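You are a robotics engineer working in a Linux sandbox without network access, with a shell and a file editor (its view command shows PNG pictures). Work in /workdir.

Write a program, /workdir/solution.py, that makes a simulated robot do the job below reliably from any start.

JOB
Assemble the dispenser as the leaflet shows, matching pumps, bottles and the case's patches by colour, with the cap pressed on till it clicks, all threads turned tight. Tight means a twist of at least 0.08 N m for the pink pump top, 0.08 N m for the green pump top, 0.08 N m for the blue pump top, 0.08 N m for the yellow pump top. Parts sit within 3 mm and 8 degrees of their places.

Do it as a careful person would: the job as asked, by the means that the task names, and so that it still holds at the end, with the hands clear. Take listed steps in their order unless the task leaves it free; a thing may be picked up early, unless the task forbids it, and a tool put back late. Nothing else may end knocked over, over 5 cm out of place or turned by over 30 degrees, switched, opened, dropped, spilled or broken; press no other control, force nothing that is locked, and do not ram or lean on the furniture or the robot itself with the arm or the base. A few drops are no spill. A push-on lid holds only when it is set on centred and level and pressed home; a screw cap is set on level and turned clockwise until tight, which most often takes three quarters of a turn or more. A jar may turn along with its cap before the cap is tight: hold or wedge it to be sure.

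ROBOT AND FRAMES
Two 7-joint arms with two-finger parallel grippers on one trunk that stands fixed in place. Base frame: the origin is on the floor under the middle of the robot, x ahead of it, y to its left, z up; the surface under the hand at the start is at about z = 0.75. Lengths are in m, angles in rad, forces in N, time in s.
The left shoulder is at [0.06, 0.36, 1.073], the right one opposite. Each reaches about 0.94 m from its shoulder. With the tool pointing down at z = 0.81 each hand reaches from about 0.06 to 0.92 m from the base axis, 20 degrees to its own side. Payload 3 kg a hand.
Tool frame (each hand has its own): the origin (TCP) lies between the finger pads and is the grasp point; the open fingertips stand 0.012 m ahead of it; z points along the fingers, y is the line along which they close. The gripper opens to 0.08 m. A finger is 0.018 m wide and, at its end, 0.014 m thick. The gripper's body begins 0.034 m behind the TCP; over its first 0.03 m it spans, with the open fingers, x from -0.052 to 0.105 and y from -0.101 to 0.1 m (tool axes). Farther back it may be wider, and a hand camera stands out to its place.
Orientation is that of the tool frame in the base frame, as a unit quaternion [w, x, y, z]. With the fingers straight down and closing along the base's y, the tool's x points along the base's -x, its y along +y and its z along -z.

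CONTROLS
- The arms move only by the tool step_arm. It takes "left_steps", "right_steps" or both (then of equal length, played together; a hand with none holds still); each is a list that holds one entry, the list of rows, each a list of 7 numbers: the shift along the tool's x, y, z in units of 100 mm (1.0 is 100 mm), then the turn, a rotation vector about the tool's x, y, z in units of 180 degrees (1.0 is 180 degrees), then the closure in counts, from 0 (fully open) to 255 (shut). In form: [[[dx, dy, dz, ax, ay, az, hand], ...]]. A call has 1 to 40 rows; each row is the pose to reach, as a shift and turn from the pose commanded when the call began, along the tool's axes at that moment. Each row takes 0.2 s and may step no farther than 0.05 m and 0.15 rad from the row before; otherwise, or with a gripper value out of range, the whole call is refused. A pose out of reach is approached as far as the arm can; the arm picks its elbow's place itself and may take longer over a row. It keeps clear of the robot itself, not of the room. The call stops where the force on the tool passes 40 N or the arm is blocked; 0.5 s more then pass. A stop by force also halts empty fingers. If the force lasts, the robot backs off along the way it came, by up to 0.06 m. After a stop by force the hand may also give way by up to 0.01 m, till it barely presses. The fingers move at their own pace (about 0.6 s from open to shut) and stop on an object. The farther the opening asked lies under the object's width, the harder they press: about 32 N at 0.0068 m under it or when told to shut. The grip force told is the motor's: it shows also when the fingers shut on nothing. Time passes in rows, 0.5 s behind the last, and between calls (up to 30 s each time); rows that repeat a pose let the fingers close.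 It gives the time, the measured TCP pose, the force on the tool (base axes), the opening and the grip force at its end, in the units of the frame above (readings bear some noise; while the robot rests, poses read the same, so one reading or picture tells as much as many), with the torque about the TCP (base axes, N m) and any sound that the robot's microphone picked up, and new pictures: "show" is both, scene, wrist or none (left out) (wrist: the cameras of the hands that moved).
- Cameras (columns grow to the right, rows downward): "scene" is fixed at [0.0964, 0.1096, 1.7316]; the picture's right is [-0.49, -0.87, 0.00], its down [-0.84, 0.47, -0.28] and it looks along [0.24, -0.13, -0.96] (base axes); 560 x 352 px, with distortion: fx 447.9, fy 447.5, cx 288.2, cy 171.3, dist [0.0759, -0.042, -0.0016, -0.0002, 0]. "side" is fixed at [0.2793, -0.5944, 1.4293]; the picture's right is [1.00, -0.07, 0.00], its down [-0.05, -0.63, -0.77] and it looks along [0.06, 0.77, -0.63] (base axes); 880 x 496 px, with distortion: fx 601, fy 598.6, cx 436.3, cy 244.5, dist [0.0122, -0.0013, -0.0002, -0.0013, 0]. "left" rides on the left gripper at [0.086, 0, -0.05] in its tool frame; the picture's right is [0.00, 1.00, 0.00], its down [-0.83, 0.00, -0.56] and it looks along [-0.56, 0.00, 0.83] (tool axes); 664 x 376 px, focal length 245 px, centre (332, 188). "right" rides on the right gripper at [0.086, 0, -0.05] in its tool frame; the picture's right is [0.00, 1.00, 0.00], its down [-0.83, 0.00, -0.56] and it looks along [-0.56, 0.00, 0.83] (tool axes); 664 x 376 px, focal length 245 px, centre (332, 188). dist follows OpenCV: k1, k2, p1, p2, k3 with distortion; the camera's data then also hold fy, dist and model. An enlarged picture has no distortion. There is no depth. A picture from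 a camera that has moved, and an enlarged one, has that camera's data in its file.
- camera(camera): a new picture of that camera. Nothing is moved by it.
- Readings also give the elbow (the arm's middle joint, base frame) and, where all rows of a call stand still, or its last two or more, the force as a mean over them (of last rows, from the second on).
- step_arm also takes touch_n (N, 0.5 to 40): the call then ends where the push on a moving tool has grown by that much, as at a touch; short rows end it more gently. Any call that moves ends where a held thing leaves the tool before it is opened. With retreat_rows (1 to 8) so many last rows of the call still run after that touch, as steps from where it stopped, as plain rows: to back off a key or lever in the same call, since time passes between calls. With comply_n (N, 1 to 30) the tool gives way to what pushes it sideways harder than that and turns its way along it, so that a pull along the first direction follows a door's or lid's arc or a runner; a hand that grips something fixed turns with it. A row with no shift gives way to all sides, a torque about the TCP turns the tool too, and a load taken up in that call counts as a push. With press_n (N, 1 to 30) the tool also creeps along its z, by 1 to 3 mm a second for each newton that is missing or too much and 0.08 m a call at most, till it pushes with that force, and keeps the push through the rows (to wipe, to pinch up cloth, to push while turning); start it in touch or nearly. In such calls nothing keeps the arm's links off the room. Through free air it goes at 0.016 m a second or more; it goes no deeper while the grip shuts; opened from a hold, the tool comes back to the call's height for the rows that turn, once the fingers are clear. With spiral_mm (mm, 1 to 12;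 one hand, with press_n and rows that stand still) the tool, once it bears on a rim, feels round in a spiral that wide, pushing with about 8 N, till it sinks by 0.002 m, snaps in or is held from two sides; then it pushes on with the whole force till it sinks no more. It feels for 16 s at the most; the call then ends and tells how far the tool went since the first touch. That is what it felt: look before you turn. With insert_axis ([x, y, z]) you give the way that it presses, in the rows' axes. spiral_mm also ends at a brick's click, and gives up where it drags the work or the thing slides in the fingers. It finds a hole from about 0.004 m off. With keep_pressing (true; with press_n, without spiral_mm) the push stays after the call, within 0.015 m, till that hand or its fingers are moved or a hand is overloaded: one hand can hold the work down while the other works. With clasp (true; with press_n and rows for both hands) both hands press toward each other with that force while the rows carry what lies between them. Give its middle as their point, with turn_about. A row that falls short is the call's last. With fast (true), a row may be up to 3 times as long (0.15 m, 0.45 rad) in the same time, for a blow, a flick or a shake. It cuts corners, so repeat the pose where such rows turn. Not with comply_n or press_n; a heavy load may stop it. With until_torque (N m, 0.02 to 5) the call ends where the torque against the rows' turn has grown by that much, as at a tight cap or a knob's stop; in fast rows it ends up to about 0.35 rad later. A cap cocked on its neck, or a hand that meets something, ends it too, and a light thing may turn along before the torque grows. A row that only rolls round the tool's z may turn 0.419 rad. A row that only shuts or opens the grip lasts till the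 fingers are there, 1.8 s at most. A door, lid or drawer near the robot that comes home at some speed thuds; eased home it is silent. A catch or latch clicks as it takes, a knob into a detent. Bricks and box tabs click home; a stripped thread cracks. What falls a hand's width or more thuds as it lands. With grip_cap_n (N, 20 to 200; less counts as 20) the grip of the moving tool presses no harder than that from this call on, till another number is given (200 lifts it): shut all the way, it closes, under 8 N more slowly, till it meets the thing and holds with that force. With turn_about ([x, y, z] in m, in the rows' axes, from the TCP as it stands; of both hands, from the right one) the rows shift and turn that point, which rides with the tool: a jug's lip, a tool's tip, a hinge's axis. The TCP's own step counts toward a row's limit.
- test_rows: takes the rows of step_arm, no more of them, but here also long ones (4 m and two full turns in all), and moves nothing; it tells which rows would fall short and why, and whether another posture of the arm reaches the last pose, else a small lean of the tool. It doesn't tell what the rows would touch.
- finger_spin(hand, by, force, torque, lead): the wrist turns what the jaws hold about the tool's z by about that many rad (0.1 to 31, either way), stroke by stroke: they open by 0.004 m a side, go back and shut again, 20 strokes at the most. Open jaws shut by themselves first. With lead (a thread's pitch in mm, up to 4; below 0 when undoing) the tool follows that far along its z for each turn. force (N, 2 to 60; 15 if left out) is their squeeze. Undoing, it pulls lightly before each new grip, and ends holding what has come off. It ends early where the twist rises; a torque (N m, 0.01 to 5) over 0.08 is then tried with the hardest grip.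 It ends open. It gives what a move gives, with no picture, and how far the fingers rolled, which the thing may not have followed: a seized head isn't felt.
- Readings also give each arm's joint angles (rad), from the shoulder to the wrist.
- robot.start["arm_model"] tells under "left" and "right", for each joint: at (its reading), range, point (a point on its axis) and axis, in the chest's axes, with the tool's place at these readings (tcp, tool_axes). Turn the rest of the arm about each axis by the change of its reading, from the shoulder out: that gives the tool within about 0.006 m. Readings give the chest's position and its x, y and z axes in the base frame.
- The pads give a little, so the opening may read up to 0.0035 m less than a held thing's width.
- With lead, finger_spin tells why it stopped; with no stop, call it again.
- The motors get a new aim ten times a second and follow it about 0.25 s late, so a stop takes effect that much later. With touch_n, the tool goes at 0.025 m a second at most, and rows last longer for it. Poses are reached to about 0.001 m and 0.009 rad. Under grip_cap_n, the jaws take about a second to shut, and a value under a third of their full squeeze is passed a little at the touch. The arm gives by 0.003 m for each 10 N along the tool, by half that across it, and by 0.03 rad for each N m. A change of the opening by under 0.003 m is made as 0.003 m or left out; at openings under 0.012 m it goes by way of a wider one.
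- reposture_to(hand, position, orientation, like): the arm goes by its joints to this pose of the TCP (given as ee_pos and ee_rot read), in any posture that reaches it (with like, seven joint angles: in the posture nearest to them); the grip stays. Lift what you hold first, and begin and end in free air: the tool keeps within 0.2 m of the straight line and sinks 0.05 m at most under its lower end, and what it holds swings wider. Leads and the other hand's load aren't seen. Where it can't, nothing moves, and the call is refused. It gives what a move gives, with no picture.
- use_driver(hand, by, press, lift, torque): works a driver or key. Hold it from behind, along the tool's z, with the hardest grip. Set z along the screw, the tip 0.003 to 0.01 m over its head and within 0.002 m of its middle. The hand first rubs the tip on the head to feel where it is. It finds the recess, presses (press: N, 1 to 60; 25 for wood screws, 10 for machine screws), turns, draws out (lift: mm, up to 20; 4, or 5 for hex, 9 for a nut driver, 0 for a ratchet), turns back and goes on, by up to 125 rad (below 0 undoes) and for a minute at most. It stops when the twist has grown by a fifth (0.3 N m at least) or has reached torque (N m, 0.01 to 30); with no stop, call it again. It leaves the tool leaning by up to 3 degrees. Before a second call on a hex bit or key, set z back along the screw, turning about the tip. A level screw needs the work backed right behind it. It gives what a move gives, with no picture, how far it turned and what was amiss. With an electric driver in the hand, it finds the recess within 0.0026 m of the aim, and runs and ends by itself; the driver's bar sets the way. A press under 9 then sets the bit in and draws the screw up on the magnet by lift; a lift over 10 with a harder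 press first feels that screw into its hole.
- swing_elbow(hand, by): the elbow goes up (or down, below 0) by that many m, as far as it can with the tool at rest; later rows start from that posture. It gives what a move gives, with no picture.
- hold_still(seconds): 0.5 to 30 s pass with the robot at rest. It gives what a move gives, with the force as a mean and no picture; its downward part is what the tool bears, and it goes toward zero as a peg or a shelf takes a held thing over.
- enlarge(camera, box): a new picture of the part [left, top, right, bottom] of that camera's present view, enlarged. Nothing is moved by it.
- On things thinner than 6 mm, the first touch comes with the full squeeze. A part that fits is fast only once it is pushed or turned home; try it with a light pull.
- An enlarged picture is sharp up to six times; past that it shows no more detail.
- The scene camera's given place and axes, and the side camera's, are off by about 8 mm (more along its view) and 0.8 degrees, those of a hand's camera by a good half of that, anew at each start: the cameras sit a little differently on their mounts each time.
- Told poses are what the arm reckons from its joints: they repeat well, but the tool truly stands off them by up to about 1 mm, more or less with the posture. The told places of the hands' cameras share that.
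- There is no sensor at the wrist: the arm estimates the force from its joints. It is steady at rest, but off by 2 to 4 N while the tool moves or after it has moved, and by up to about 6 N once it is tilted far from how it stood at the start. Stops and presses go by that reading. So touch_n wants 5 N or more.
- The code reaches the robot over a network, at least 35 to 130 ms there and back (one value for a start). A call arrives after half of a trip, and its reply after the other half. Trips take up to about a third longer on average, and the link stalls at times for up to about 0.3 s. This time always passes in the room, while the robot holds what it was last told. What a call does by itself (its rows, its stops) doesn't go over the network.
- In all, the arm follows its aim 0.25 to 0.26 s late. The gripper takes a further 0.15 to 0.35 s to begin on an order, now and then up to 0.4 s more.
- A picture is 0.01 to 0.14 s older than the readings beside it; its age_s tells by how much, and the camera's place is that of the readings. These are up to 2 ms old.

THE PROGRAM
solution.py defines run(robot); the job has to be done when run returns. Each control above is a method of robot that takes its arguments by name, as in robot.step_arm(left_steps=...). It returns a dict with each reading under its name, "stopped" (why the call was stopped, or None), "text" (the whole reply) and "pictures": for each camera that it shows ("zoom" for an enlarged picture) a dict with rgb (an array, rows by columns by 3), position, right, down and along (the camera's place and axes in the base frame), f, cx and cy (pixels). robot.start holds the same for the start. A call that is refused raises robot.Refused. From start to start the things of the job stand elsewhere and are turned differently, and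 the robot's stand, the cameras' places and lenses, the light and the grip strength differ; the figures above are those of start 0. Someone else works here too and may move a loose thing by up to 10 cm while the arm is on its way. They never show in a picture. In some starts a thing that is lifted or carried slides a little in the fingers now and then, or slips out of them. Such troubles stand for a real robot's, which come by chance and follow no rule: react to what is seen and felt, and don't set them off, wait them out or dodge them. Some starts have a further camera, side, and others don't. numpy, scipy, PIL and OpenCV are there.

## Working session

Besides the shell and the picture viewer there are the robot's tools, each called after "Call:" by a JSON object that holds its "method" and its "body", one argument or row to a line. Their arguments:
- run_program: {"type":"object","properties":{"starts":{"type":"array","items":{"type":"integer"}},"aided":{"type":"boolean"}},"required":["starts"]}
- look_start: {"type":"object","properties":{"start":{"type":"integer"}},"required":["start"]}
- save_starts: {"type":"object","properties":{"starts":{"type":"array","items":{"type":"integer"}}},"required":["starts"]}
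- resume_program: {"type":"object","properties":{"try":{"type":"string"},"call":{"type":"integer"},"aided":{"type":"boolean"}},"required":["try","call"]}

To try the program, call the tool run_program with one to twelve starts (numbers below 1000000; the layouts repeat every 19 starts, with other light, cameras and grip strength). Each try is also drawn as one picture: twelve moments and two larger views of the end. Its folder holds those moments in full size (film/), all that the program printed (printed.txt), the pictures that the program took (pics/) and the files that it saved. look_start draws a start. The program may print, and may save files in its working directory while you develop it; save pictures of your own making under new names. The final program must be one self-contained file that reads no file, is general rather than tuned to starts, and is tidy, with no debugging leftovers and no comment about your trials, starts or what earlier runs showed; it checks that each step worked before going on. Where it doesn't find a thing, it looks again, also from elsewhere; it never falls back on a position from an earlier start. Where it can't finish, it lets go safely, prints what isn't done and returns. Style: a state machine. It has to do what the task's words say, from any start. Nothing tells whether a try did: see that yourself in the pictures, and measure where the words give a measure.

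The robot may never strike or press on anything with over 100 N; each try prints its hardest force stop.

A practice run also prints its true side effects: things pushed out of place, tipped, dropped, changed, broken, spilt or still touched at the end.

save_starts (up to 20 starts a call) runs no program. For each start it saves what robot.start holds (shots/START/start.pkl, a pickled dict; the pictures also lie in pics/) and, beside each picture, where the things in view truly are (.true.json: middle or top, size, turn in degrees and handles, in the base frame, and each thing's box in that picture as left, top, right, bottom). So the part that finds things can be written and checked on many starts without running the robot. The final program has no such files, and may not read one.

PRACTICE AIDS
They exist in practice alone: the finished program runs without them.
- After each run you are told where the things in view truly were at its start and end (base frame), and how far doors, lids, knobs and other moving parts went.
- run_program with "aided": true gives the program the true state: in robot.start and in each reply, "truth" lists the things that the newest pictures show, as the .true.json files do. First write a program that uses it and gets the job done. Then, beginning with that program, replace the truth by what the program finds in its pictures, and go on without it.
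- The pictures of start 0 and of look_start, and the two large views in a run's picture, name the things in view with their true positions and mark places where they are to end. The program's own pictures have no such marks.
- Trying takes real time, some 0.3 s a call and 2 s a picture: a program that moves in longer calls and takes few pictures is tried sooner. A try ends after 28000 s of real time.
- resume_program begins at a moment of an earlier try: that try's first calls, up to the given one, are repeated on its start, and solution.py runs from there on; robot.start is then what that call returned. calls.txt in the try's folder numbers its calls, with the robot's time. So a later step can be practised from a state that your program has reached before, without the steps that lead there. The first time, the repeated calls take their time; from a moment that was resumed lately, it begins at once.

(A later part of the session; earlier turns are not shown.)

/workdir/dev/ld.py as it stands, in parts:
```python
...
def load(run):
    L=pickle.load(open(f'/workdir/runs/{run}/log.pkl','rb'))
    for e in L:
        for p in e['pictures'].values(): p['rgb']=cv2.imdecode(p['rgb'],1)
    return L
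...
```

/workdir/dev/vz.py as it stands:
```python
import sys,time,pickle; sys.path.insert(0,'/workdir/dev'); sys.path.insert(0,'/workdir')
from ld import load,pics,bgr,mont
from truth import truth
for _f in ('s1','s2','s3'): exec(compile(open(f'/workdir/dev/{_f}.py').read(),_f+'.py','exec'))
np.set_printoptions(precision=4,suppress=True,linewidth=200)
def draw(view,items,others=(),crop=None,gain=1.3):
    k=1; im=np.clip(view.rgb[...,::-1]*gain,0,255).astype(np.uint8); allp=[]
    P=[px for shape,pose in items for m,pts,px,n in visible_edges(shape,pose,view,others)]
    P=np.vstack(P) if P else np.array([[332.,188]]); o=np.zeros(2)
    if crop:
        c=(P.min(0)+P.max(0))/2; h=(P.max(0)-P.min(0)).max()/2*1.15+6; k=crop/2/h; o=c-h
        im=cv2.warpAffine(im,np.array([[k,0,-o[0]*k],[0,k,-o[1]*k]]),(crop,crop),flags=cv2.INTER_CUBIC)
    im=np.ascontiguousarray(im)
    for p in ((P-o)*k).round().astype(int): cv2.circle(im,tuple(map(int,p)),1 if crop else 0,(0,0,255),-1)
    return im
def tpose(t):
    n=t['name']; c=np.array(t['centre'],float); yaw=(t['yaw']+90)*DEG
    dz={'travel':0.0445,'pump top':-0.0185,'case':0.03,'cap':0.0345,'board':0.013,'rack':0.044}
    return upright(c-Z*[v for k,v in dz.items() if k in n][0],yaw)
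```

```bash
cd /workdir; export OMP_NUM_THREADS=1 OPENBLAS_NUM_THREADS=1; (FRESH=1 timeout 560 python3 dev/plan.py 6 4 5 7 > o1.txt 2>&1 &) ; FRESH=1 timeout 560 python3 dev/plan.py 2 18 12 > o2.txt 2>&1; sleep 45; cut -c1-175 o1.txt o2.txt
```

```text
start 2 cpu 50 board ?, rack 1.4, case 0.5, yellow bottle 0.9, blue bottle 0.7, pink bottle 0.9, green bottle 1.0, yellow pump 1.5, blue pump 1.3, pink pump 1.3, green pump 2.
   move the blue bottle                 grasp [ 0.  0. 68.] open 40 yaw -61 lean 20 -> yaw -98 lean 20 board cost 0.7 0.2 0.5 cpu 0.1
   move the yellow pump                 grasp [ 0.  0. 14.] open 36 yaw 36 lean 0 -> yaw -68 lean 0 yellow bottle cost 0.0 0.6 1.2 cpu 1.0
   move the yellow bottle to the case   grasp [ 0.  0. 92.] open 36 yaw 36 lean 0 -> yaw -18 lean 0 case cost 0.0 0.6 0.1 cpu 1.1
   change arms
   move the green bottle                grasp [-23.   0.  12.] open 0 yaw 188 lean 0 -> yaw 188 lean 0 [0.4697 0.3113 0.7614] cost 0.0 0.5 9.0 cpu 0.8
   move the green bottle                grasp [-23.   0.  25.] open 0 yaw -22 lean 0 -> yaw -22 lean 0 [0.4311 0.3216 0.7614] cost 0.0 1.5 8.2 cpu 1.2
   move the green bottle                grasp [-23.   0.  12.] open 0 yaw -22 lean 0 -> yaw -22 lean 0 [0.3705 0.3566 0.7614] cost 0.0 1.0 6.8 cpu 1.0
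   move the green bottle                grasp [-23.   0.  25.] open 0 yaw 8 lean 0 -> yaw 8 lean 0 [0.3028 0.3748 0.7614] cost 0.0 1.2 5.9 cpu 1.4
   move the green bottle                grasp [-23.   0.  45.] open 0 yaw 8 lean 0 -> yaw 8 lean 0 [0.2628 0.3748 0.7614] cost 0.0 0.8 4.5 cpu 1.2
   move the green bottle                grasp [-23.   0.  45.] open 0 yaw 8 lean 0 -> yaw 8 lean 0 [0.2828 0.3401 0.7614] cost 0.0 0.2 4.6 cpu 1.2
   move the green bottle                grasp [-23.   0.  12.] open 0 yaw 8 lean 0 -> yaw 8 lean 0 [0.2546 0.3684 0.7614] cost 0.0 0.0 4.1 cpu 1.2
   move the green bottle                grasp [-23.   0.  45.] open 0 yaw 8 lean 0 -> yaw 8 lean 0 [0.2932 0.3581 0.7614] cost 0.0 0.0 4.1 cpu 1.2
   move the green bottle                grasp [-23.   0.  45.] open 0 yaw 8 lean 0 -> yaw 8 lean 0 [0.2532 0.3581 0.7614] cost 0.0 0.0 4.0 cpu 1.2
   move the green bottle                grasp [-23.   0.  45.] open 0 yaw 8 lean 0 -> yaw 8 lean 0 [0.2186 0.3781 0.7614] cost 0.0 0.0 4.0 cpu 1.2
   move the green bottle                grasp [-23.   0.  45.] open 0 yaw 8 lean 0 -> yaw 8 lean 0 [0.2532 0.3581 0.7614] cost 0.0 0.0 4.0 cpu 1.2
   move the green bottle                grasp [-23.   0.  45.] open 0 yaw 8 lean 0 -> yaw 8 lean 0 [0.2186 0.3781 0.7614] cost 0.0 0.0 4.0 cpu 1.2
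   move the green bottle                grasp [-23.   0.  45.] open 0 yaw 8 lean 0 -> yaw 8 lean 0 [0.2186 0.3781 0.7614] cost 0.0 0.0 4.0 cpu 0.0
   move the green bottle                grasp [-23.   0.  45.] open 0 yaw 8 lean 0 -> yaw 8 lean 0 [0.2186 0.3781 0.7614] cost 0.0 0.0 4.0 cpu 0.0
   move the green bottle                grasp [-23.   0.  45.] open 0 yaw 8 lean 0 -> yaw 8 lean 0 [0.2186 0.3781 0.7614] cost 0.0 0.0 4.0 cpu 0.0
   move the green bottle                grasp [-23.   0.  45.] open 0 yaw 8 lean 0 -> yaw 8 lean 0 [0.2186 0.3781 0.7614] cost 0.0 0.0 4.0 cpu 0.0
   move the green bottle                grasp [-23.   0.  45.] open 0 yaw 8 lean 0 -> yaw 8 lean 0 [0.2186 0.3781 0.7614] cost 0.0 0.0 4.0 cpu 0.0
   move the green bottle                grasp [-23.   0.  45.] open 0 yaw 8 lean 0 -> yaw 8 lean 0 [0.2186 0.3781 0.7614] cost 0.0 0.0 4.0 cpu 0.0
   move the green bottle                grasp [-23.   0.  45.] open 0 yaw 8 lean 0 -> yaw 8 lean 0 [0.2186 0.3781 0.7614] cost 0.0 0.0 4.0 cpu 0.0
   move the green bottle                grasp [-23.   0.  45.] open 0 yaw 8 lean 0 -> yaw 8 lean 0 [0.2186 0.3781 0.7614] cost 0.0 0.0 4.0 cpu 0.0
   move the green bottle                grasp [-23.   0.  45.] open 0 yaw 8 lean 0 -> yaw 8 lean 0 [0.2186 0.3781 0.7614] cost 0.0 0.0 4.0 cpu 0.0
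   move the green bottle                grasp [-23.   0.  45.] open 0 yaw 8 lean 0 -> yaw 8 lean 0 [0.2186 0.3781 0.7614] cost 0.0 0.0 4.0 cpu 0.0
   move the green bottle                grasp [-23.   0.  45.] open 0 yaw 8 lean 0 -> yaw 8 lean 0 [0.2186 0.3781 0.7614] cost 0.0 0.0 4.0 cpu 0.0
   move the green bottle                grasp [-23.   0.  45.] open 0 yaw 8 lean 0 -> yaw 8 lean 0 [0.2186 0.3781 0.7614] cost 0.0 0.0 4.0 cpu 0.0
   move the green bottle                grasp [-23.   0.  45.] open 0 yaw 8 lean 0 -> yaw 8 lean 0 [0.2186 0.3781 0.7614] cost 0.0 0.0 4.0 cpu 0.0
start 18 cpu 60 board 0.9, rack 2.2, case 1.1, yellow bottle 1.3, blue bottle 1.3, pink bottle 1.3, green bottle 1.6, yellow pump 1.6, blue pump 1.6, pink pump 1.6, green pump
   move the blue bottle                 grasp [-23.   0.  45.] open 0 yaw -15 lean 0 -> yaw -15 lean 0 [0.472  0.1331 0.7614] cost 0.0 1.3 6.4 cpu 0.7
   move the blue bottle                 grasp [-3.  0. 66.] open 38 yaw -105 lean 0 -> yaw 0 lean 0 [0.5101 0.5814 0.7614] cost 3.0 2.3 2.8 cpu 0.3
   move the blue bottle                 grasp [-6.  0. 66.] open 38 yaw 0 lean 50 -> yaw -150 lean 40 [0.5546 0.5814 0.75  ] cost 1.3 1.4 0.3 cpu 0.2
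   move the blue bottle                 grasp [ 0.  0. 68.] open 40 yaw 30 lean 0 -> yaw 88 lean 0 board cost 0.0 0.1 0.8 cpu 0.1
   move the yellow pump                 grasp [ 0.  0. 14.] open 36 yaw 19 lean 0 -> yaw -151 lean 0 yellow bottle cost 0.0 0.5 0.9 cpu 0.2
   move the yellow bottle to the case   grasp [ 0.  0. 92.] open 36 yaw -2 lean 0 -> yaw -3 lean 0 case cost 0.0 0.3 0.0 cpu 0.4
   move the blue pump                   grasp [ 0.  0. 14.] open 36 yaw 34 lean 0 -> yaw -136 lean 0 blue bottle cost 0.0 0.6 0.8 cpu 0.2
   move the blue bottle to the case     grasp [-1. -5. 92.] open 36 yaw 73 lean 0 -> yaw 72 lean 0 case cost 1.1 0.2 0.2 cpu 0.4
   move the pink pump                   grasp [ 0.  0. 14.] open 36 yaw 4 lean 0 -> yaw -165 lean 0 pink bottle cost 0.0 0.5 0.9 cpu 0.4
   move the pink bottle to the case     grasp [ 0.  0. 92.] open 36 yaw -1 lean 0 -> yaw -3 lean 0 case cost 0.0 0.1 0.6 cpu 0.6
   move the green pump                  grasp [ 0.  0. 14.] open 36 yaw 19 lean 0 -> yaw -153 lean 0 green bottle cost 0.0 0.5 0.9 cpu 0.4
   move the green bottle to the case    grasp [-4. -4. 92.] open 36 yaw 41 lean 0 -> yaw 42 lean 0 case cost 0.5 0.3 1.6 cpu 0.5
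   move the cap to the case             grasp [ 0.  0. 54.] open 80 yaw -34 lean 12 -> yaw -3 lean 12 case cost 1.9 0.1 0.2 cpu 0.1
start 12 cpu 51 board 1.1, rack 1.3, case 1.2, yellow bottle 1.6, blue bottle 1.1, pink bottle 0.9, green bottle 1.1, yellow pump 1.2, blue pump 0.6, pink pump 1.2, green pump
   move the green bottle                grasp [-3.  0. 66.] open 38 yaw 63 lean 0 -> yaw 0 lean 0 [0.5049 0.581  0.7614] cost 3.0 1.0 2.8 cpu 0.6
   move the green bottle                grasp [-6.  0. 66.] open 38 yaw 0 lean 41 -> yaw -150 lean 49 [0.5494 0.581  0.75  ] cost 1.6 3.2 1.0 cpu 0.2
   move the green bottle                grasp [ 0.  0. 68.] open 40 yaw 30 lean 0 -> yaw -96 lean 0 board cost 0.0 0.2 0.8 cpu 0.2
   move the yellow pump                 grasp [ 0.  0. 14.] open 36 yaw 49 lean 0 -> yaw -127 lean 0 yellow bottle cost 0.0 0.6 0.9 cpu 0.3
   move the yellow bottle to the case   grasp [ 0.  0. 92.] open 36 yaw -8 lean 0 -> yaw -0 lean 0 case cost 0.0 0.3 0.0 cpu 0.6
   move the blue pump                   grasp [ 0.  0. 14.] open 36 yaw 19 lean 0 -> yaw -156 lean 0 blue bottle cost 0.0 0.5 0.8 cpu 0.3
   move the blue bottle to the case     grasp [ 4. -4. 92.] open 36 yaw -52 lean 0 -> yaw -45 lean 0 case cost 0.5 0.2 1.6 cpu 0.7
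   move the pink pump                   grasp [ 0.  0. 14.] open 36 yaw 49 lean 0 -> yaw -126 lean 0 pink bottle cost 0.0 0.6 0.8 cpu 0.4
   move the pink bottle to the case     grasp [ 0.  0. 92.] open 36 yaw -7 lean 0 -> yaw -0 lean 0 case cost 0.0 0.2 0.5 cpu 0.6
   move the green pump                  grasp [ 0.  0. 14.] open 36 yaw 49 lean 0 -> yaw -125 lean 0 green bottle cost 0.0 0.6 0.9 cpu 0.4
   move the green bottle to the case    grasp [-4. -4. 92.] open 36 yaw 39 lean 0 -> yaw 45 lean 0 case cost 0.5 0.3 1.6 cpu 0.8
   move the cap to the case             grasp [ 0.  0. 54.] open 80 yaw 57 lean 23 -> yaw -0 lean 12 case cost 1.9 0.7 0.2 cpu 0.1
```

```bash
cd /workdir; sleep 20; cut -c1-175 o1.txt; grep -v "measure\|load q\|settle\|feel" runs/015_start21/trace.txt 2>/dev/null | head -40; ls runs/015_start21; head -c 3000 runs/015_start21/printed.txt
```

```text
start 6 cpu 53 board 1.1, rack 1.6, case 0.5, yellow bottle 0.5, blue bottle 0.6, pink bottle 1.0, green bottle 1.5, yellow pump 0.9, blue pump 0.7, pink pump 0.7, green pump 
   move the green bottle                grasp [-6.  0. 66.] open 38 yaw 93 lean 41 -> yaw -85 lean 49 board cost 1.6 1.3 1.0 cpu 0.1
   move the yellow pump                 grasp [ 0.  0. 17.] open 36 yaw -186 lean 30 -> yaw -83 lean 30 yellow bottle cost 1.0 3.8 1.1 cpu 0.1
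   move the yellow bottle to the case   grasp [ 0.  0. 92.] open 36 yaw -39 lean 0 -> yaw 19 lean 0 case cost 0.0 0.1 0.6 cpu 0.4
   move the blue pump                   grasp [ 0.  0. 16.] open 36 yaw -36 lean 15 -> yaw 66 lean 15 blue bottle cost 0.5 0.7 1.0 cpu 0.1
   move the blue bottle to the case     grasp [ 0.  0. 92.] open 36 yaw 5 lean 0 -> yaw 64 lean 0 case cost 0.0 0.1 1.2 cpu 0.4
   move the pink pump                   grasp [ 0.  0. 16.] open 36 yaw -216 lean 15 -> yaw -23 lean 15 pink bottle cost 0.5 2.1 0.6 cpu 0.2
   move the pink bottle to the case     grasp [ 0.  0. 92.] open 36 yaw 6 lean 0 -> yaw -26 lean 0 case cost 0.0 0.0 0.5 cpu 0.4
   SETBACK move the green pump there is no way to get at the green pump
start 4 cpu 52 board ?, rack ?, case 0.6, yellow bottle 0.7, blue bottle 1.0, pink bottle 0.6, green bottle 1.0, yellow pump 0.7, blue pump 0.8, pink pump 0.6, green pump 0.5,
   move the pink bottle                 grasp [ 0.  0. 92.] open 28 yaw 2 lean 0 -> yaw -32 lean 0 board cost 1.0 0.4 0.6 cpu 0.3
   change arms
   move the green bottle                grasp [-23.   0.  25.] open 0 yaw 4 lean 0 -> yaw 4 lean 0 [0.4296 0.2284 0.7614] cost 0.0 0.0 3.9 cpu 1.8
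   move the green bottle                grasp [-23.   0.  25.] open 0 yaw 4 lean 0 -> yaw 4 lean 0 [0.4496 0.263  0.7614] cost 0.0 0.0 4.4 cpu 1.0
   move the green bottle                grasp [-23.   0.  25.] open 0 yaw -26 lean 0 -> yaw -26 lean 0 [0.4096 0.263  0.7614] cost 0.0 0.0 5.0 cpu 1.2
   move the green bottle                grasp [-3.  0. 66.] open 38 yaw 4 lean 0 -> yaw 225 lean 0 [0.4203 0.4086 0.7614] cost 3.0 1.6 12.6 cpu 0.6
   change arms
   move the green bottle                grasp [-3.  0. 66.] open 38 yaw -135 lean 0 -> yaw -0 lean 0 [0.3143 0.4372 0.7614] cost 3.0 1.6 3.1 cpu 0.2
   move the green bottle                grasp [-6.  0. 66.] open 38 yaw -0 lean 50 -> yaw -77 lean 40 board cost 1.3 1.3 2.0 cpu 0.1
   move the yellow pump                 grasp [ 0.  0. 14.] open 36 yaw 38 lean 0 -> yaw -135 lean 0 yellow bottle cost 0.0 0.6 1.3 cpu 0.2
   move the yellow bottle to the case   grasp [ 0.  0. 92.] open 36 yaw -31 lean 0 -> yaw -33 lean 0 case cost 0.0 0.7 0.1 cpu 0.4
   move the blue pump                   grasp [ 0.  0. 14.] open 36 yaw 38 lean 0 -> yaw -136 lean 0 blue bottle cost 0.0 0.6 1.0 cpu 0.3
   move the blue bottle to the case     grasp [ 0.  0. 92.] open 36 yaw -47 lean 0 -> yaw -48 lean 0 case cost 0.3 0.4 1.6 cpu 0.6
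   move the pink pump                   grasp [ 0.  0. 14.] open 36 yaw 8 lean 0 -> yaw -166 lean 0 pink bottle cost 0.0 0.5 1.2 cpu 0.4
   move the pink bottle to the case     grasp [ 0.  0. 92.] open 36 yaw 13 lean 0 -> yaw 12 lean 0 case cost 0.0 0.5 0.5 cpu 0.5
   move the green pump                  grasp [ 0.  0. 16.] open 36 yaw -217 lean 15 -> yaw -31 lean 15 green bottle cost 0.5 1.0 0.6 cpu 0.3
   move the green bottle to the case    grasp [-4. -4. 92.] open 36 yaw -122 lean 0 -> yaw -123 lean 0 case cost 0.5 1.7 1.7 cpu 0.5
   move the cap to the case             grasp [ 0.  0. 54.] open 80 yaw -24 lean 12 -> yaw 12 lean 12 case cost 1.9 0.2 0.3 cpu 0.1
start 5 cpu 57 board 0.5, rack 2.3, case 0.9, yellow bottle 0.7, blue bottle 0.7, pink bottle 0.9, green bottle 0.8, yellow pump 1.4, blue pump 1.3, pink pump 1.8, green pump 
   move the yellow pump                 grasp [ 0.  0. 16.] open 36 yaw -84 lean 15 -> yaw 4 lean 15 yellow bottle cost 0.5 0.7 0.8 cpu 2.0
   move the yellow bottle to the case   grasp [ 0.  0. 94.] open 36 yaw -57 lean 15 -> yaw 31 lean 15 case cost 0.5 0.3 0.4 cpu 2.3
   move the blue pump                   grasp [ 0.  0. 14.] open 36 yaw -129 lean 0 -> yaw 51 lean 0 blue bottle cost 0.0 0.8 1.1 cpu 2.0
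   move the blue bottle to the case     grasp [-0. -5. 94.] open 36 yaw -100 lean 15 -> yaw -104 lean 15 case cost 1.0 0.5 0.6 cpu 2.5
   move the pink pump                   grasp [ 0.  0. 16.] open 36 yaw -84 lean 15 -> yaw 5 lean 15 pink bottle cost 0.5 0.7 0.9 cpu 1.8
   move the pink bottle to the case     grasp [ 0.  0. 92.] open 36 yaw -101 lean 0 -> yaw -14 lean 0 case cost 0.0 1.0 1.1 cpu 1.1
   SETBACK move the green bottle there is no way to get at the green bottle
start 7 cpu 52 board 0.4, rack 0.7, case 0.0, yellow bottle 1.0, blue bottle 0.5, pink bottle 1.0, green bottle 0.8, yellow pump 1.5, blue pump 1.3, pink pump 1.4, green pump 
   move the yellow bottle               grasp [ 0.  0. 92.] open 28 yaw -14 lean 0 -> yaw 22 lean 0 board cost 1.0 0.5 0.7 cpu 0.2
   move the yellow pump                 grasp [ 0.  0. 14.] open 36 yaw 21 lean 0 -> yaw -142 lean 0 yellow bottle cost 0.0 0.5 1.3 cpu 0.3
   move the yellow bottle to the case   grasp [ 0.  0. 92.] open 36 yaw -38 lean 0 -> yaw -52 lean 0 case cost 0.0 0.7 0.2 cpu 0.3
   move the blue pump                   grasp [ 0.  0. 14.] open 36 yaw 21 lean 0 -> yaw -142 lean 0 blue bottle cost 0.0 0.5 1.1 cpu 0.2
   move the blue bottle to the case     grasp [ 0.  0. 92.] open 36 yaw -83 lean 0 -> yaw -97 lean 0 case cost 0.0 0.5 1.7 cpu 0.4
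   move the pink pump                   grasp [ 0.  0. 14.] open 36 yaw 6 lean 0 -> yaw -157 lean 0 pink bottle cost 0.0 0.5 1.2 cpu 0.4
   move the pink bottle to the case     grasp [ 0.  0. 92.] open 36 yaw 7 lean 0 -> yaw -7 lean 0 case cost 0.0 0.5 0.7 cpu 0.5
   move the green pump                  grasp [ 0.  0. 16.] open 36 yaw -99 lean 15 -> yaw 7 lean 15 green bottle cost 0.5 0.8 0.8 cpu 0.3
   move the green bottle to the case    grasp [-4. -4. 92.] open 36 yaw -39 lean 0 -> yaw 38 lean 0 case cost 0.5 1.3 1.6 cpu 0.5
   move the cap to the case             grasp [ 0.  0. 54.] open 80 yaw -121 lean 24 -> yaw -7 lean 12 case cost 1.9 1.6 0.2 cpu 0.1
calls.txt
film
film.png
pics
printed.txt
solution.py
[0 t=0 r=0] prepare: look over the table
[2 t=5 r=4] survey: look over the table
    measure board q 0.76 moved [-1.4 -5.4  0. ] [0.3777 0.1837 0.75  ] y-8 t0.0 ERR [ 3.7 -2.3  0. ] yaw -0 tilt 0
    measure board q 0.44 moved [-8.9  5.4  0. ] [ 0.3831 -0.1804  0.75  ] y6 t0.0 ERR [   9.1 -366.4    0. ] yaw 14 tilt 0
    measure board q 0.28 moved [ 0.5 -8.9  0. ] [0.1624 0.546  0.75  ] y0 t0.0 ERR [-211.6  360.     0. ] yaw 8 tilt 0
     board [0.3741 0.1868 0.75  ] y-8 t0.0 ERR [0.1 0.8 0. ] yaw -0 tilt 0
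     rack [ 0.4096 -0.1801  0.75  ] y6 t0.0 ERR [ 0.6 -1.1  0. ] yaw -0 tilt 0
     case [0.4356 0.0085 0.75  ] y27 t0.0 ERR [-0.4  0.5  0. ] yaw -0 tilt 0
     yellow bottle [0.4171 0.2075 0.762 ] y-9 t0.0 ERR [0.1 0.5 0.5] yaw -1 tilt 0
     blue bottle [0.3713 0.0849 0.762 ] y25 t0.0 ERR [-0.7 -0.1  0.5] yaw -2 tilt 0
     pink bottle [0.4095 0.154  0.762 ] y-9 t0.0 ERR [-0.5  0.   0.5] yaw -1 tilt 0
     green bottle [0.4699 0.2727 0.7617] y-23 t89.5 ERR [-0.1  0.5  0.1] yaw -19 tilt 90
     yellow pump [ 0.412  -0.2062  0.838 ] y6 t0.0 ERR [-0.  -0.2  0.5] yaw -0 tilt 0
     blue pump [ 0.4006 -0.0987  0.838 ] y6 t0.0 ERR [-0.4  0.3  0.5] yaw -0 tilt 0
     pink pump [ 0.4061 -0.1525  0.838 ] y6 t0.0 ERR [ 0.1 -0.5  0.5] yaw -0 tilt 0
     green pump [ 0.4174 -0.26    0.838 ] y6 t0.0 ERR [ 0.4 -0.   0.5] yaw -0 tilt 0
     cap [0.3128 0.164  0.762 ] y8 t0.0 ERR [-0.2  0.   0.5] yaw 0 tilt 0
[24 t=27 r=173] decide: look over the table
[25 t=27 r=191] approach: move the blue bottle
    grasp [0.    0.    0.068] yaw 25 lean 0 w 0.023
    measure blue bottle q 1.02 moved [-0.2  0.1  0. ] [0.3711 0.0851 0.762 ] y28 t0.0 ERR [-0.9  0.1  0.5] yaw 1 tilt 0
    measure blue bottle q 0.99 moved [0.1 0.1 0. ] [0.3713 0.0852 0.762 ] y27 t0.0 ERR [-0.7  0.2  0.5] yaw 0 tilt 0
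[30 t=65 r=200] grip: move the blue bottle
    feel False left [-0.1 -0.3 -0.4] [1.6, 0.5, 0.9]
[33 t=70 r=205] carry: move the blue bottle
    goal [0.4253 0.2612 0.762 ] yaw -98 lean 0 w 0.0229
    load q 0.97 0.99 in hand [ 0.1  0.3 67.3] [0.3716 0.0847 0.7922] y27 t0.2 ERR [-0.3  0.7 -0.3] yaw 0 tilt 0
[37 t=78 r=222] insert: move the blue bottle
    load q 0.89 0.94 in hand [-0.1  0.4 67.5] [0.4255 0.2618 0.8069] y-98 t0.4 ERR [ 0.1 -0.1 -0.6] yaw -0 tilt 0
    measure board q 0.81 moved [-0.3 -1.4  0. ] [0.3738 0.1854 0.75  ] y-8 t0.0 ERR [-0.2 -0.6  0. ] yaw -0 tilt 0
    settle miss [ 0.3  0.1 -0.2]
    feel False left [-0.2 -0.3 -0. ] [-0.1, 0.9, 0.2]
    load q 0.92 0.96 in hand [ 0.   0.5 67.5] [0.4245 0.2598 0.7797] y-98 t0.2 ERR [-0.3 -0.1 -0.8] yaw 0 tilt 1
    measure board q 0.66 moved [0.9 0.1 0. ] [0.3747 0.1855 0.75  ] y-8 t0.0 ERR [ 0.7 -0.5  0. ] yaw -0 tilt 0
    settle miss [-0.2 -0.2  0.2]
    feel True left [ 0.1 -0.1  3.4] [0.1, -0.4, 1.0]
[46 t=88 r=239] release: move the blue bottle
[48 t=92 r=243] check: move the blue bottle
    measure blue bottle q 1.02 moved [-0.2  0.6  0. ] [0.4255 0.2607 0.762 ] y-99 t0.0 ERR [-0.5  0.7  0.5] yaw -1 tilt 0
[49 t=
```

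```bash
cd /workdir; grep -v "measure\|load q\|settle\|feel" runs/015_start21/printed.txt | grep -A1 "green bottle" | grep -v "^--" | cut -c1-140 | head -70; echo; grep -v "measure\|load q\|settle\|feel" runs/015_start23/printed.txt | grep -A1 "green bottle" | grep -v "^--" | cut -c1-140 | head -40
```

```text
     green bottle [0.4699 0.2727 0.7617] y-23 t89.5 ERR [-0.1  0.5  0.1] yaw -19 tilt 90
     yellow pump [ 0.412  -0.2062  0.838 ] y6 t0.0 ERR [-0.  -0.2  0.5] yaw -0 tilt 0
[165 t=342 r=606] approach: move the green bottle
    grasp [-0.0228  0.      0.012 ] yaw -23 lean 1 w 0.000
[171 t=350 r=614] drag: move the green bottle
[176 t=358 r=627] decide: move the green bottle
[177 t=358 r=630] approach: move the green bottle
    grasp [-0.0032  0.      0.012 ] yaw -23 lean 2 w 0.023
[182 t=366 r=635] grip: move the green bottle
[185 t=370 r=639] carry: move the green bottle
    goal [0.3996 0.3868 0.7614] yaw -0 lean 0 w 0.0229
[189 t=377 r=651] insert: move the green bottle
[192 t=380 r=658] release: move the green bottle
[194 t=383 r=662] check: move the green bottle
[195 t=383 r=663] decide: move the green bottle
[196 t=383 r=664] approach: move the green bottle
    grasp [-0.0032  0.      0.066 ] yaw -0 lean 1 w 0.023
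[202 t=390 r=671] grip: move the green bottle
[205 t=394 r=676] carry: move the green bottle
    goal [0.3996 0.4168 0.7614] yaw 0 lean 0 w 0.0229
[209 t=400 r=687] insert: move the green bottle
[215 t=406 r=698] release: move the green bottle
[217 t=410 r=702] check: move the green bottle
[218 t=410 r=702] decide: move the green bottle
[219 t=410 r=703] approach: move the green bottle
    grasp [-0.0063  0.      0.066 ] yaw 0 lean 43 w 0.023
[224 t=415 r=710] grip: move the green bottle
[227 t=420 r=714] carry: move the green bottle
    goal [0.4257 0.2601 0.762 ] yaw -98 lean 45 w 0.0229
[231 t=430 r=736] insert: move the green bottle
[242 t=442 r=758] release: move the green bottle
[244 t=445 r=762] check: move the green bottle
[245 t=445 r=763] decide: move the green bottle
[246 t=445 r=764] approach: move the pink pump
[337 t=653 r=1066] approach: move the green bottle to the case
    grasp [-0.0035 -0.0035  0.0922] yaw -53 lean 0 w 0.019
[342 t=660 r=1073] grip: move the green bottle to the case
[345 t=665 r=1078] carry: move the green bottle to the case
    goal [ 0.4269 -0.0071  0.752 ] yaw -107 lean 0 w 0.0188
[349 t=671 r=1089] insert: move the green bottle to the case
[358 t=684 r=1113] release: move the green bottle to the case
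[360 t=687 r=1117] check: move the green bottle to the case
[361 t=687 r=1118] decide: move the green bottle to the case
[362 t=687 r=1119] approach: move the cap to the case

     green bottle [0.3919 0.2174 0.761 ] y5 t90.5 ERR [ 0.2  0.  -1.4] yaw -25 tilt 90
     yellow pump [ 0.3797 -0.2646  0.838 ] y8 t0.0 ERR [ 0.7 -0.6  0.5] yaw -0 tilt 0
[67 t=102 r=278] approach: move the green bottle
    grasp [-0.0032  0.      0.045 ] yaw -175 lean 1 w 0.023
[73 t=111 r=287] grip: move the green bottle
[76 t=116 r=291] carry: move the green bottle
    goal [0.3748 0.2862 0.7614] yaw -180 lean 0 w 0.0228
[80 t=121 r=302] insert: move the green bottle
[83 t=125 r=308] release: move the green bottle
[85 t=128 r=311] check: move the green bottle
[86 t=128 r=312] decide: move the green bottle
[87 t=128 r=314] approach: move the green bottle
    grasp [-0.0228  0.      0.045 ] yaw 0 lean 1 w 0.000
[93 t=139 r=325] drag: move the green bottle
[99 t=148 r=339] decide: move the green bottle
[100 t=148 r=340] approach: move the green bottle
    grasp [-0.0032  0.      0.066 ] yaw -1 lean 2 w 0.023
[106 t=155 r=346] grip: move the green bottle
[109 t=159 r=350] carry: move the green bottle
    goal [0.3878 0.2848 0.7614] yaw 45 lean 0 w 0.0229
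[113 t=164 r=361] insert: move the green bottle
[118 t=170 r=370] release: move the green bottle
[120 t=173 r=373] check: move the green bottle
[121 t=173 r=374] decide: move the green bottle
[122 t=173 r=376] approach: move the green bottle
    grasp [-0.0063  0.      0.066 ] yaw 45 lean 46 w 0.023
[127 t=178 r=382] grip: move the green bottle
[130 t=183 r=386] carry: move the green bottle
    goal [0.4793 0.3162 0.75  ] yaw -0 lean 45 w 0.0230
[134 t=192 r=405] insert: move the green bottle
[138 t=197 r=413] release: move the green bottle
[140 t=200 r=417] check: move the green bottle
[141 t=200 r=418] decide: move the green bottle
[142 t=200 r=419] approach: move the green bottle
    grasp [0.     0.     0.0925] yaw -0 lean 0 w 0.014
[147 t=206 r=425] grip: move the green bottle
[150 t=210 r=429] carry: move the green bottle
    goal [0.3657 0.0985 0.762 ] yaw 13 lean 0 w 0.0140
[154 t=216 r=440] insert: move the green bottle
[161 t=224 r=455] release: move the green bottle
```

```bash
cd /workdir; cat dev/vz.py dev/truth.py dev/ld.py m.py; python3 - <<'E'
import pickle
r=pickle.load(open('/workdir/shots/0/start.pkl','rb'))
import pprint; pprint.pprint(r['arm_model'],width=200,compact=True)
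E
```

```text
import sys,time,pickle; sys.path.insert(0,'/workdir/dev'); sys.path.insert(0,'/workdir')
from ld import load,pics,bgr,mont
from truth import truth
for _f in ('s1','s2','s3'): exec(compile(open(f'/workdir/dev/{_f}.py').read(),_f+'.py','exec'))
np.set_printoptions(precision=4,suppress=True,linewidth=200)
def draw(view,items,others=(),crop=None,gain=1.3):
    k=1; im=np.clip(view.rgb[...,::-1]*gain,0,255).astype(np.uint8); allp=[]
    P=[px for shape,pose in items for m,pts,px,n in visible_edges(shape,pose,view,others)]
    P=np.vstack(P) if P else np.array([[332.,188]]); o=np.zeros(2)
    if crop:
        c=(P.min(0)+P.max(0))/2; h=(P.max(0)-P.min(0)).max()/2*1.15+6; k=crop/2/h; o=c-h
        im=cv2.warpAffine(im,np.array([[k,0,-o[0]*k],[0,k,-o[1]*k]]),(crop,crop),flags=cv2.INTER_CUBIC)
    im=np.ascontiguousarray(im)
    for p in ((P-o)*k).round().astype(int): cv2.circle(im,tuple(map(int,p)),1 if crop else 0,(0,0,255),-1)
    return im
def tpose(t):
    n=t['name']; c=np.array(t['centre'],float); yaw=(t['yaw']+90)*DEG
    dz={'travel':0.0445,'pump top':-0.0185,'case':0.03,'cap':0.0345,'board':0.013,'rack':0.044}
    return upright(c-Z*[v for k,v in dz.items() if k in n][0],yaw)
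import json,glob,numpy as np
def truth(s):
    T={}
    for f in glob.glob(f'/workdir/shots/{s}/**/*.true.json',recursive=True):
        j=json.load(open(f)); j=j if isinstance(j,list) else j.get('things',j)
        for t in j: T[t['name']]=t
    return T
import pickle,cv2,numpy as np,sys
sys.path.insert(0,'/workdir'); sys.path.insert(0,'/workdir/dev')
from m import mont
from xlib import *
def load(run):
    L=pickle.load(open(f'/workdir/runs/{run}/log.pkl','rb'))
    for e in L:
        for p in e['pictures'].values(): p['rgb']=cv2.imdecode(p['rgb'],1)
    return L
def pics(L,tag): return [(e,p) for e in L if e['tag']==tag for p in e['pictures'].values()]
bgr=lambda p:np.ascontiguousarray(p['rgb'][...,::-1])
import cv2,numpy as np,sys
def mont(files,cols,out,scale=1,labels=None):
    ims=[cv2.imread(f) if isinstance(f,str) else f for f in files]
    ims=[cv2.resize(i,None,fx=scale,fy=scale,interpolation=cv2.INTER_CUBIC if scale>1 else cv2.INTER_AREA) for i in ims]
    h=max(i.shape[0] for i in ims);w=max(i.shape[1] for i in ims)
    rows=(len(ims)+cols-1)//cols
    M=np.zeros((rows*h,cols*w,3),np.uint8)
    for k,i in enumerate(ims):
        r,c=divmod(k,cols);M[r*h:r*h+i.shape[0],c*w:c*w+i.shape[1]]=i
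        cv2.putText(M,str(labels[k] if labels else k),(c*w+3,r*h+16),0,0.55,(0,255,255),2)
    cv2.imwrite(out,M)
{'left': {'at': [0.01972, -0.22794, 0.00244, 2.46318, 0.0007, 0.90635, 0.02182],
          'axis': [[0.0, 0.0, -1.0], [0.0198, 0.9998, 0.0], [0.2259, -0.0045, -0.9741], [0.0222, 0.9998, 0.0006], [-0.7871, 0.0171, 0.6166], [0.0218, 0.9998, 0.0001], [0.0001, -0.0001, 1.0]],
          'point': [[0.06, 0.36, 0.0], [0.06, 0.36, 0.0], [-0.0114, 0.3614, 0.3078], [0.069, 0.3596, 0.3265], [0.4221, 0.3519, 0.1546], [0.4221, 0.3519, 0.1546], [0.51, 0.3499, 0.0476]],
          'range': [[-2.86234, 2.86234], [-1.72788, 1.72788], [-2.86234, 2.86234], [0.10472, 3.03687], [-2.86234, 2.86234], [-0.57596, 3.12414], [-3.64774, 2.07694]],
          'slides': [False, False, False, False, False, False, False],
          'tcp': [0.51, 0.35, -0.0524],
          'tool_axes': [[-1.0, 0.0001, 0.0001], [0.0001, 1.0, 0.0001], [-0.0001, 0.0001, -1.0]]},
 'right': {'at': [0.40387, 0.04189, 0.07784, 2.11202, -0.00401, 0.98768, 0.48398],
           'axis': [[0.0, 0.0, 1.0], [-0.3929, 0.9196, 0.0], [0.0386, 0.0165, 0.9991], [-0.4633, 0.8862, 0.0033], [0.739, 0.3883, -0.5505], [-0.4652, 0.8852, -0.0001], [0.0002, 0.0, -1.0]],
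           'point': [[0.06, -0.36, 0.0], [0.06, -0.36, 0.0], [0.0722, -0.3548, 0.3157], [0.1452, -0.3166, 0.3123], [0.4694, -0.1466, 0.1697], [0.4694, -0.1466, 0.1697], [0.5473, -0.1057, 0.0627]],
           'range': [[-2.86234, 2.86234], [-1.72788, 1.72788], [-2.86234, 2.86234], [0.10472, 3.03687], [-2.86234, 2.86234], [-0.57596, 3.12414], [-3.64774, 2.07694]],
           'slides': [False, False, False, False, False, False, False],
           'tcp': [0.5473, -0.1057, -0.0373],
           'tool_axes': [[-1.0, 0.0001, -0.0002], [0.0001, 1.0, 0.0], [0.0002, 0.0, -1.0]]}}
```

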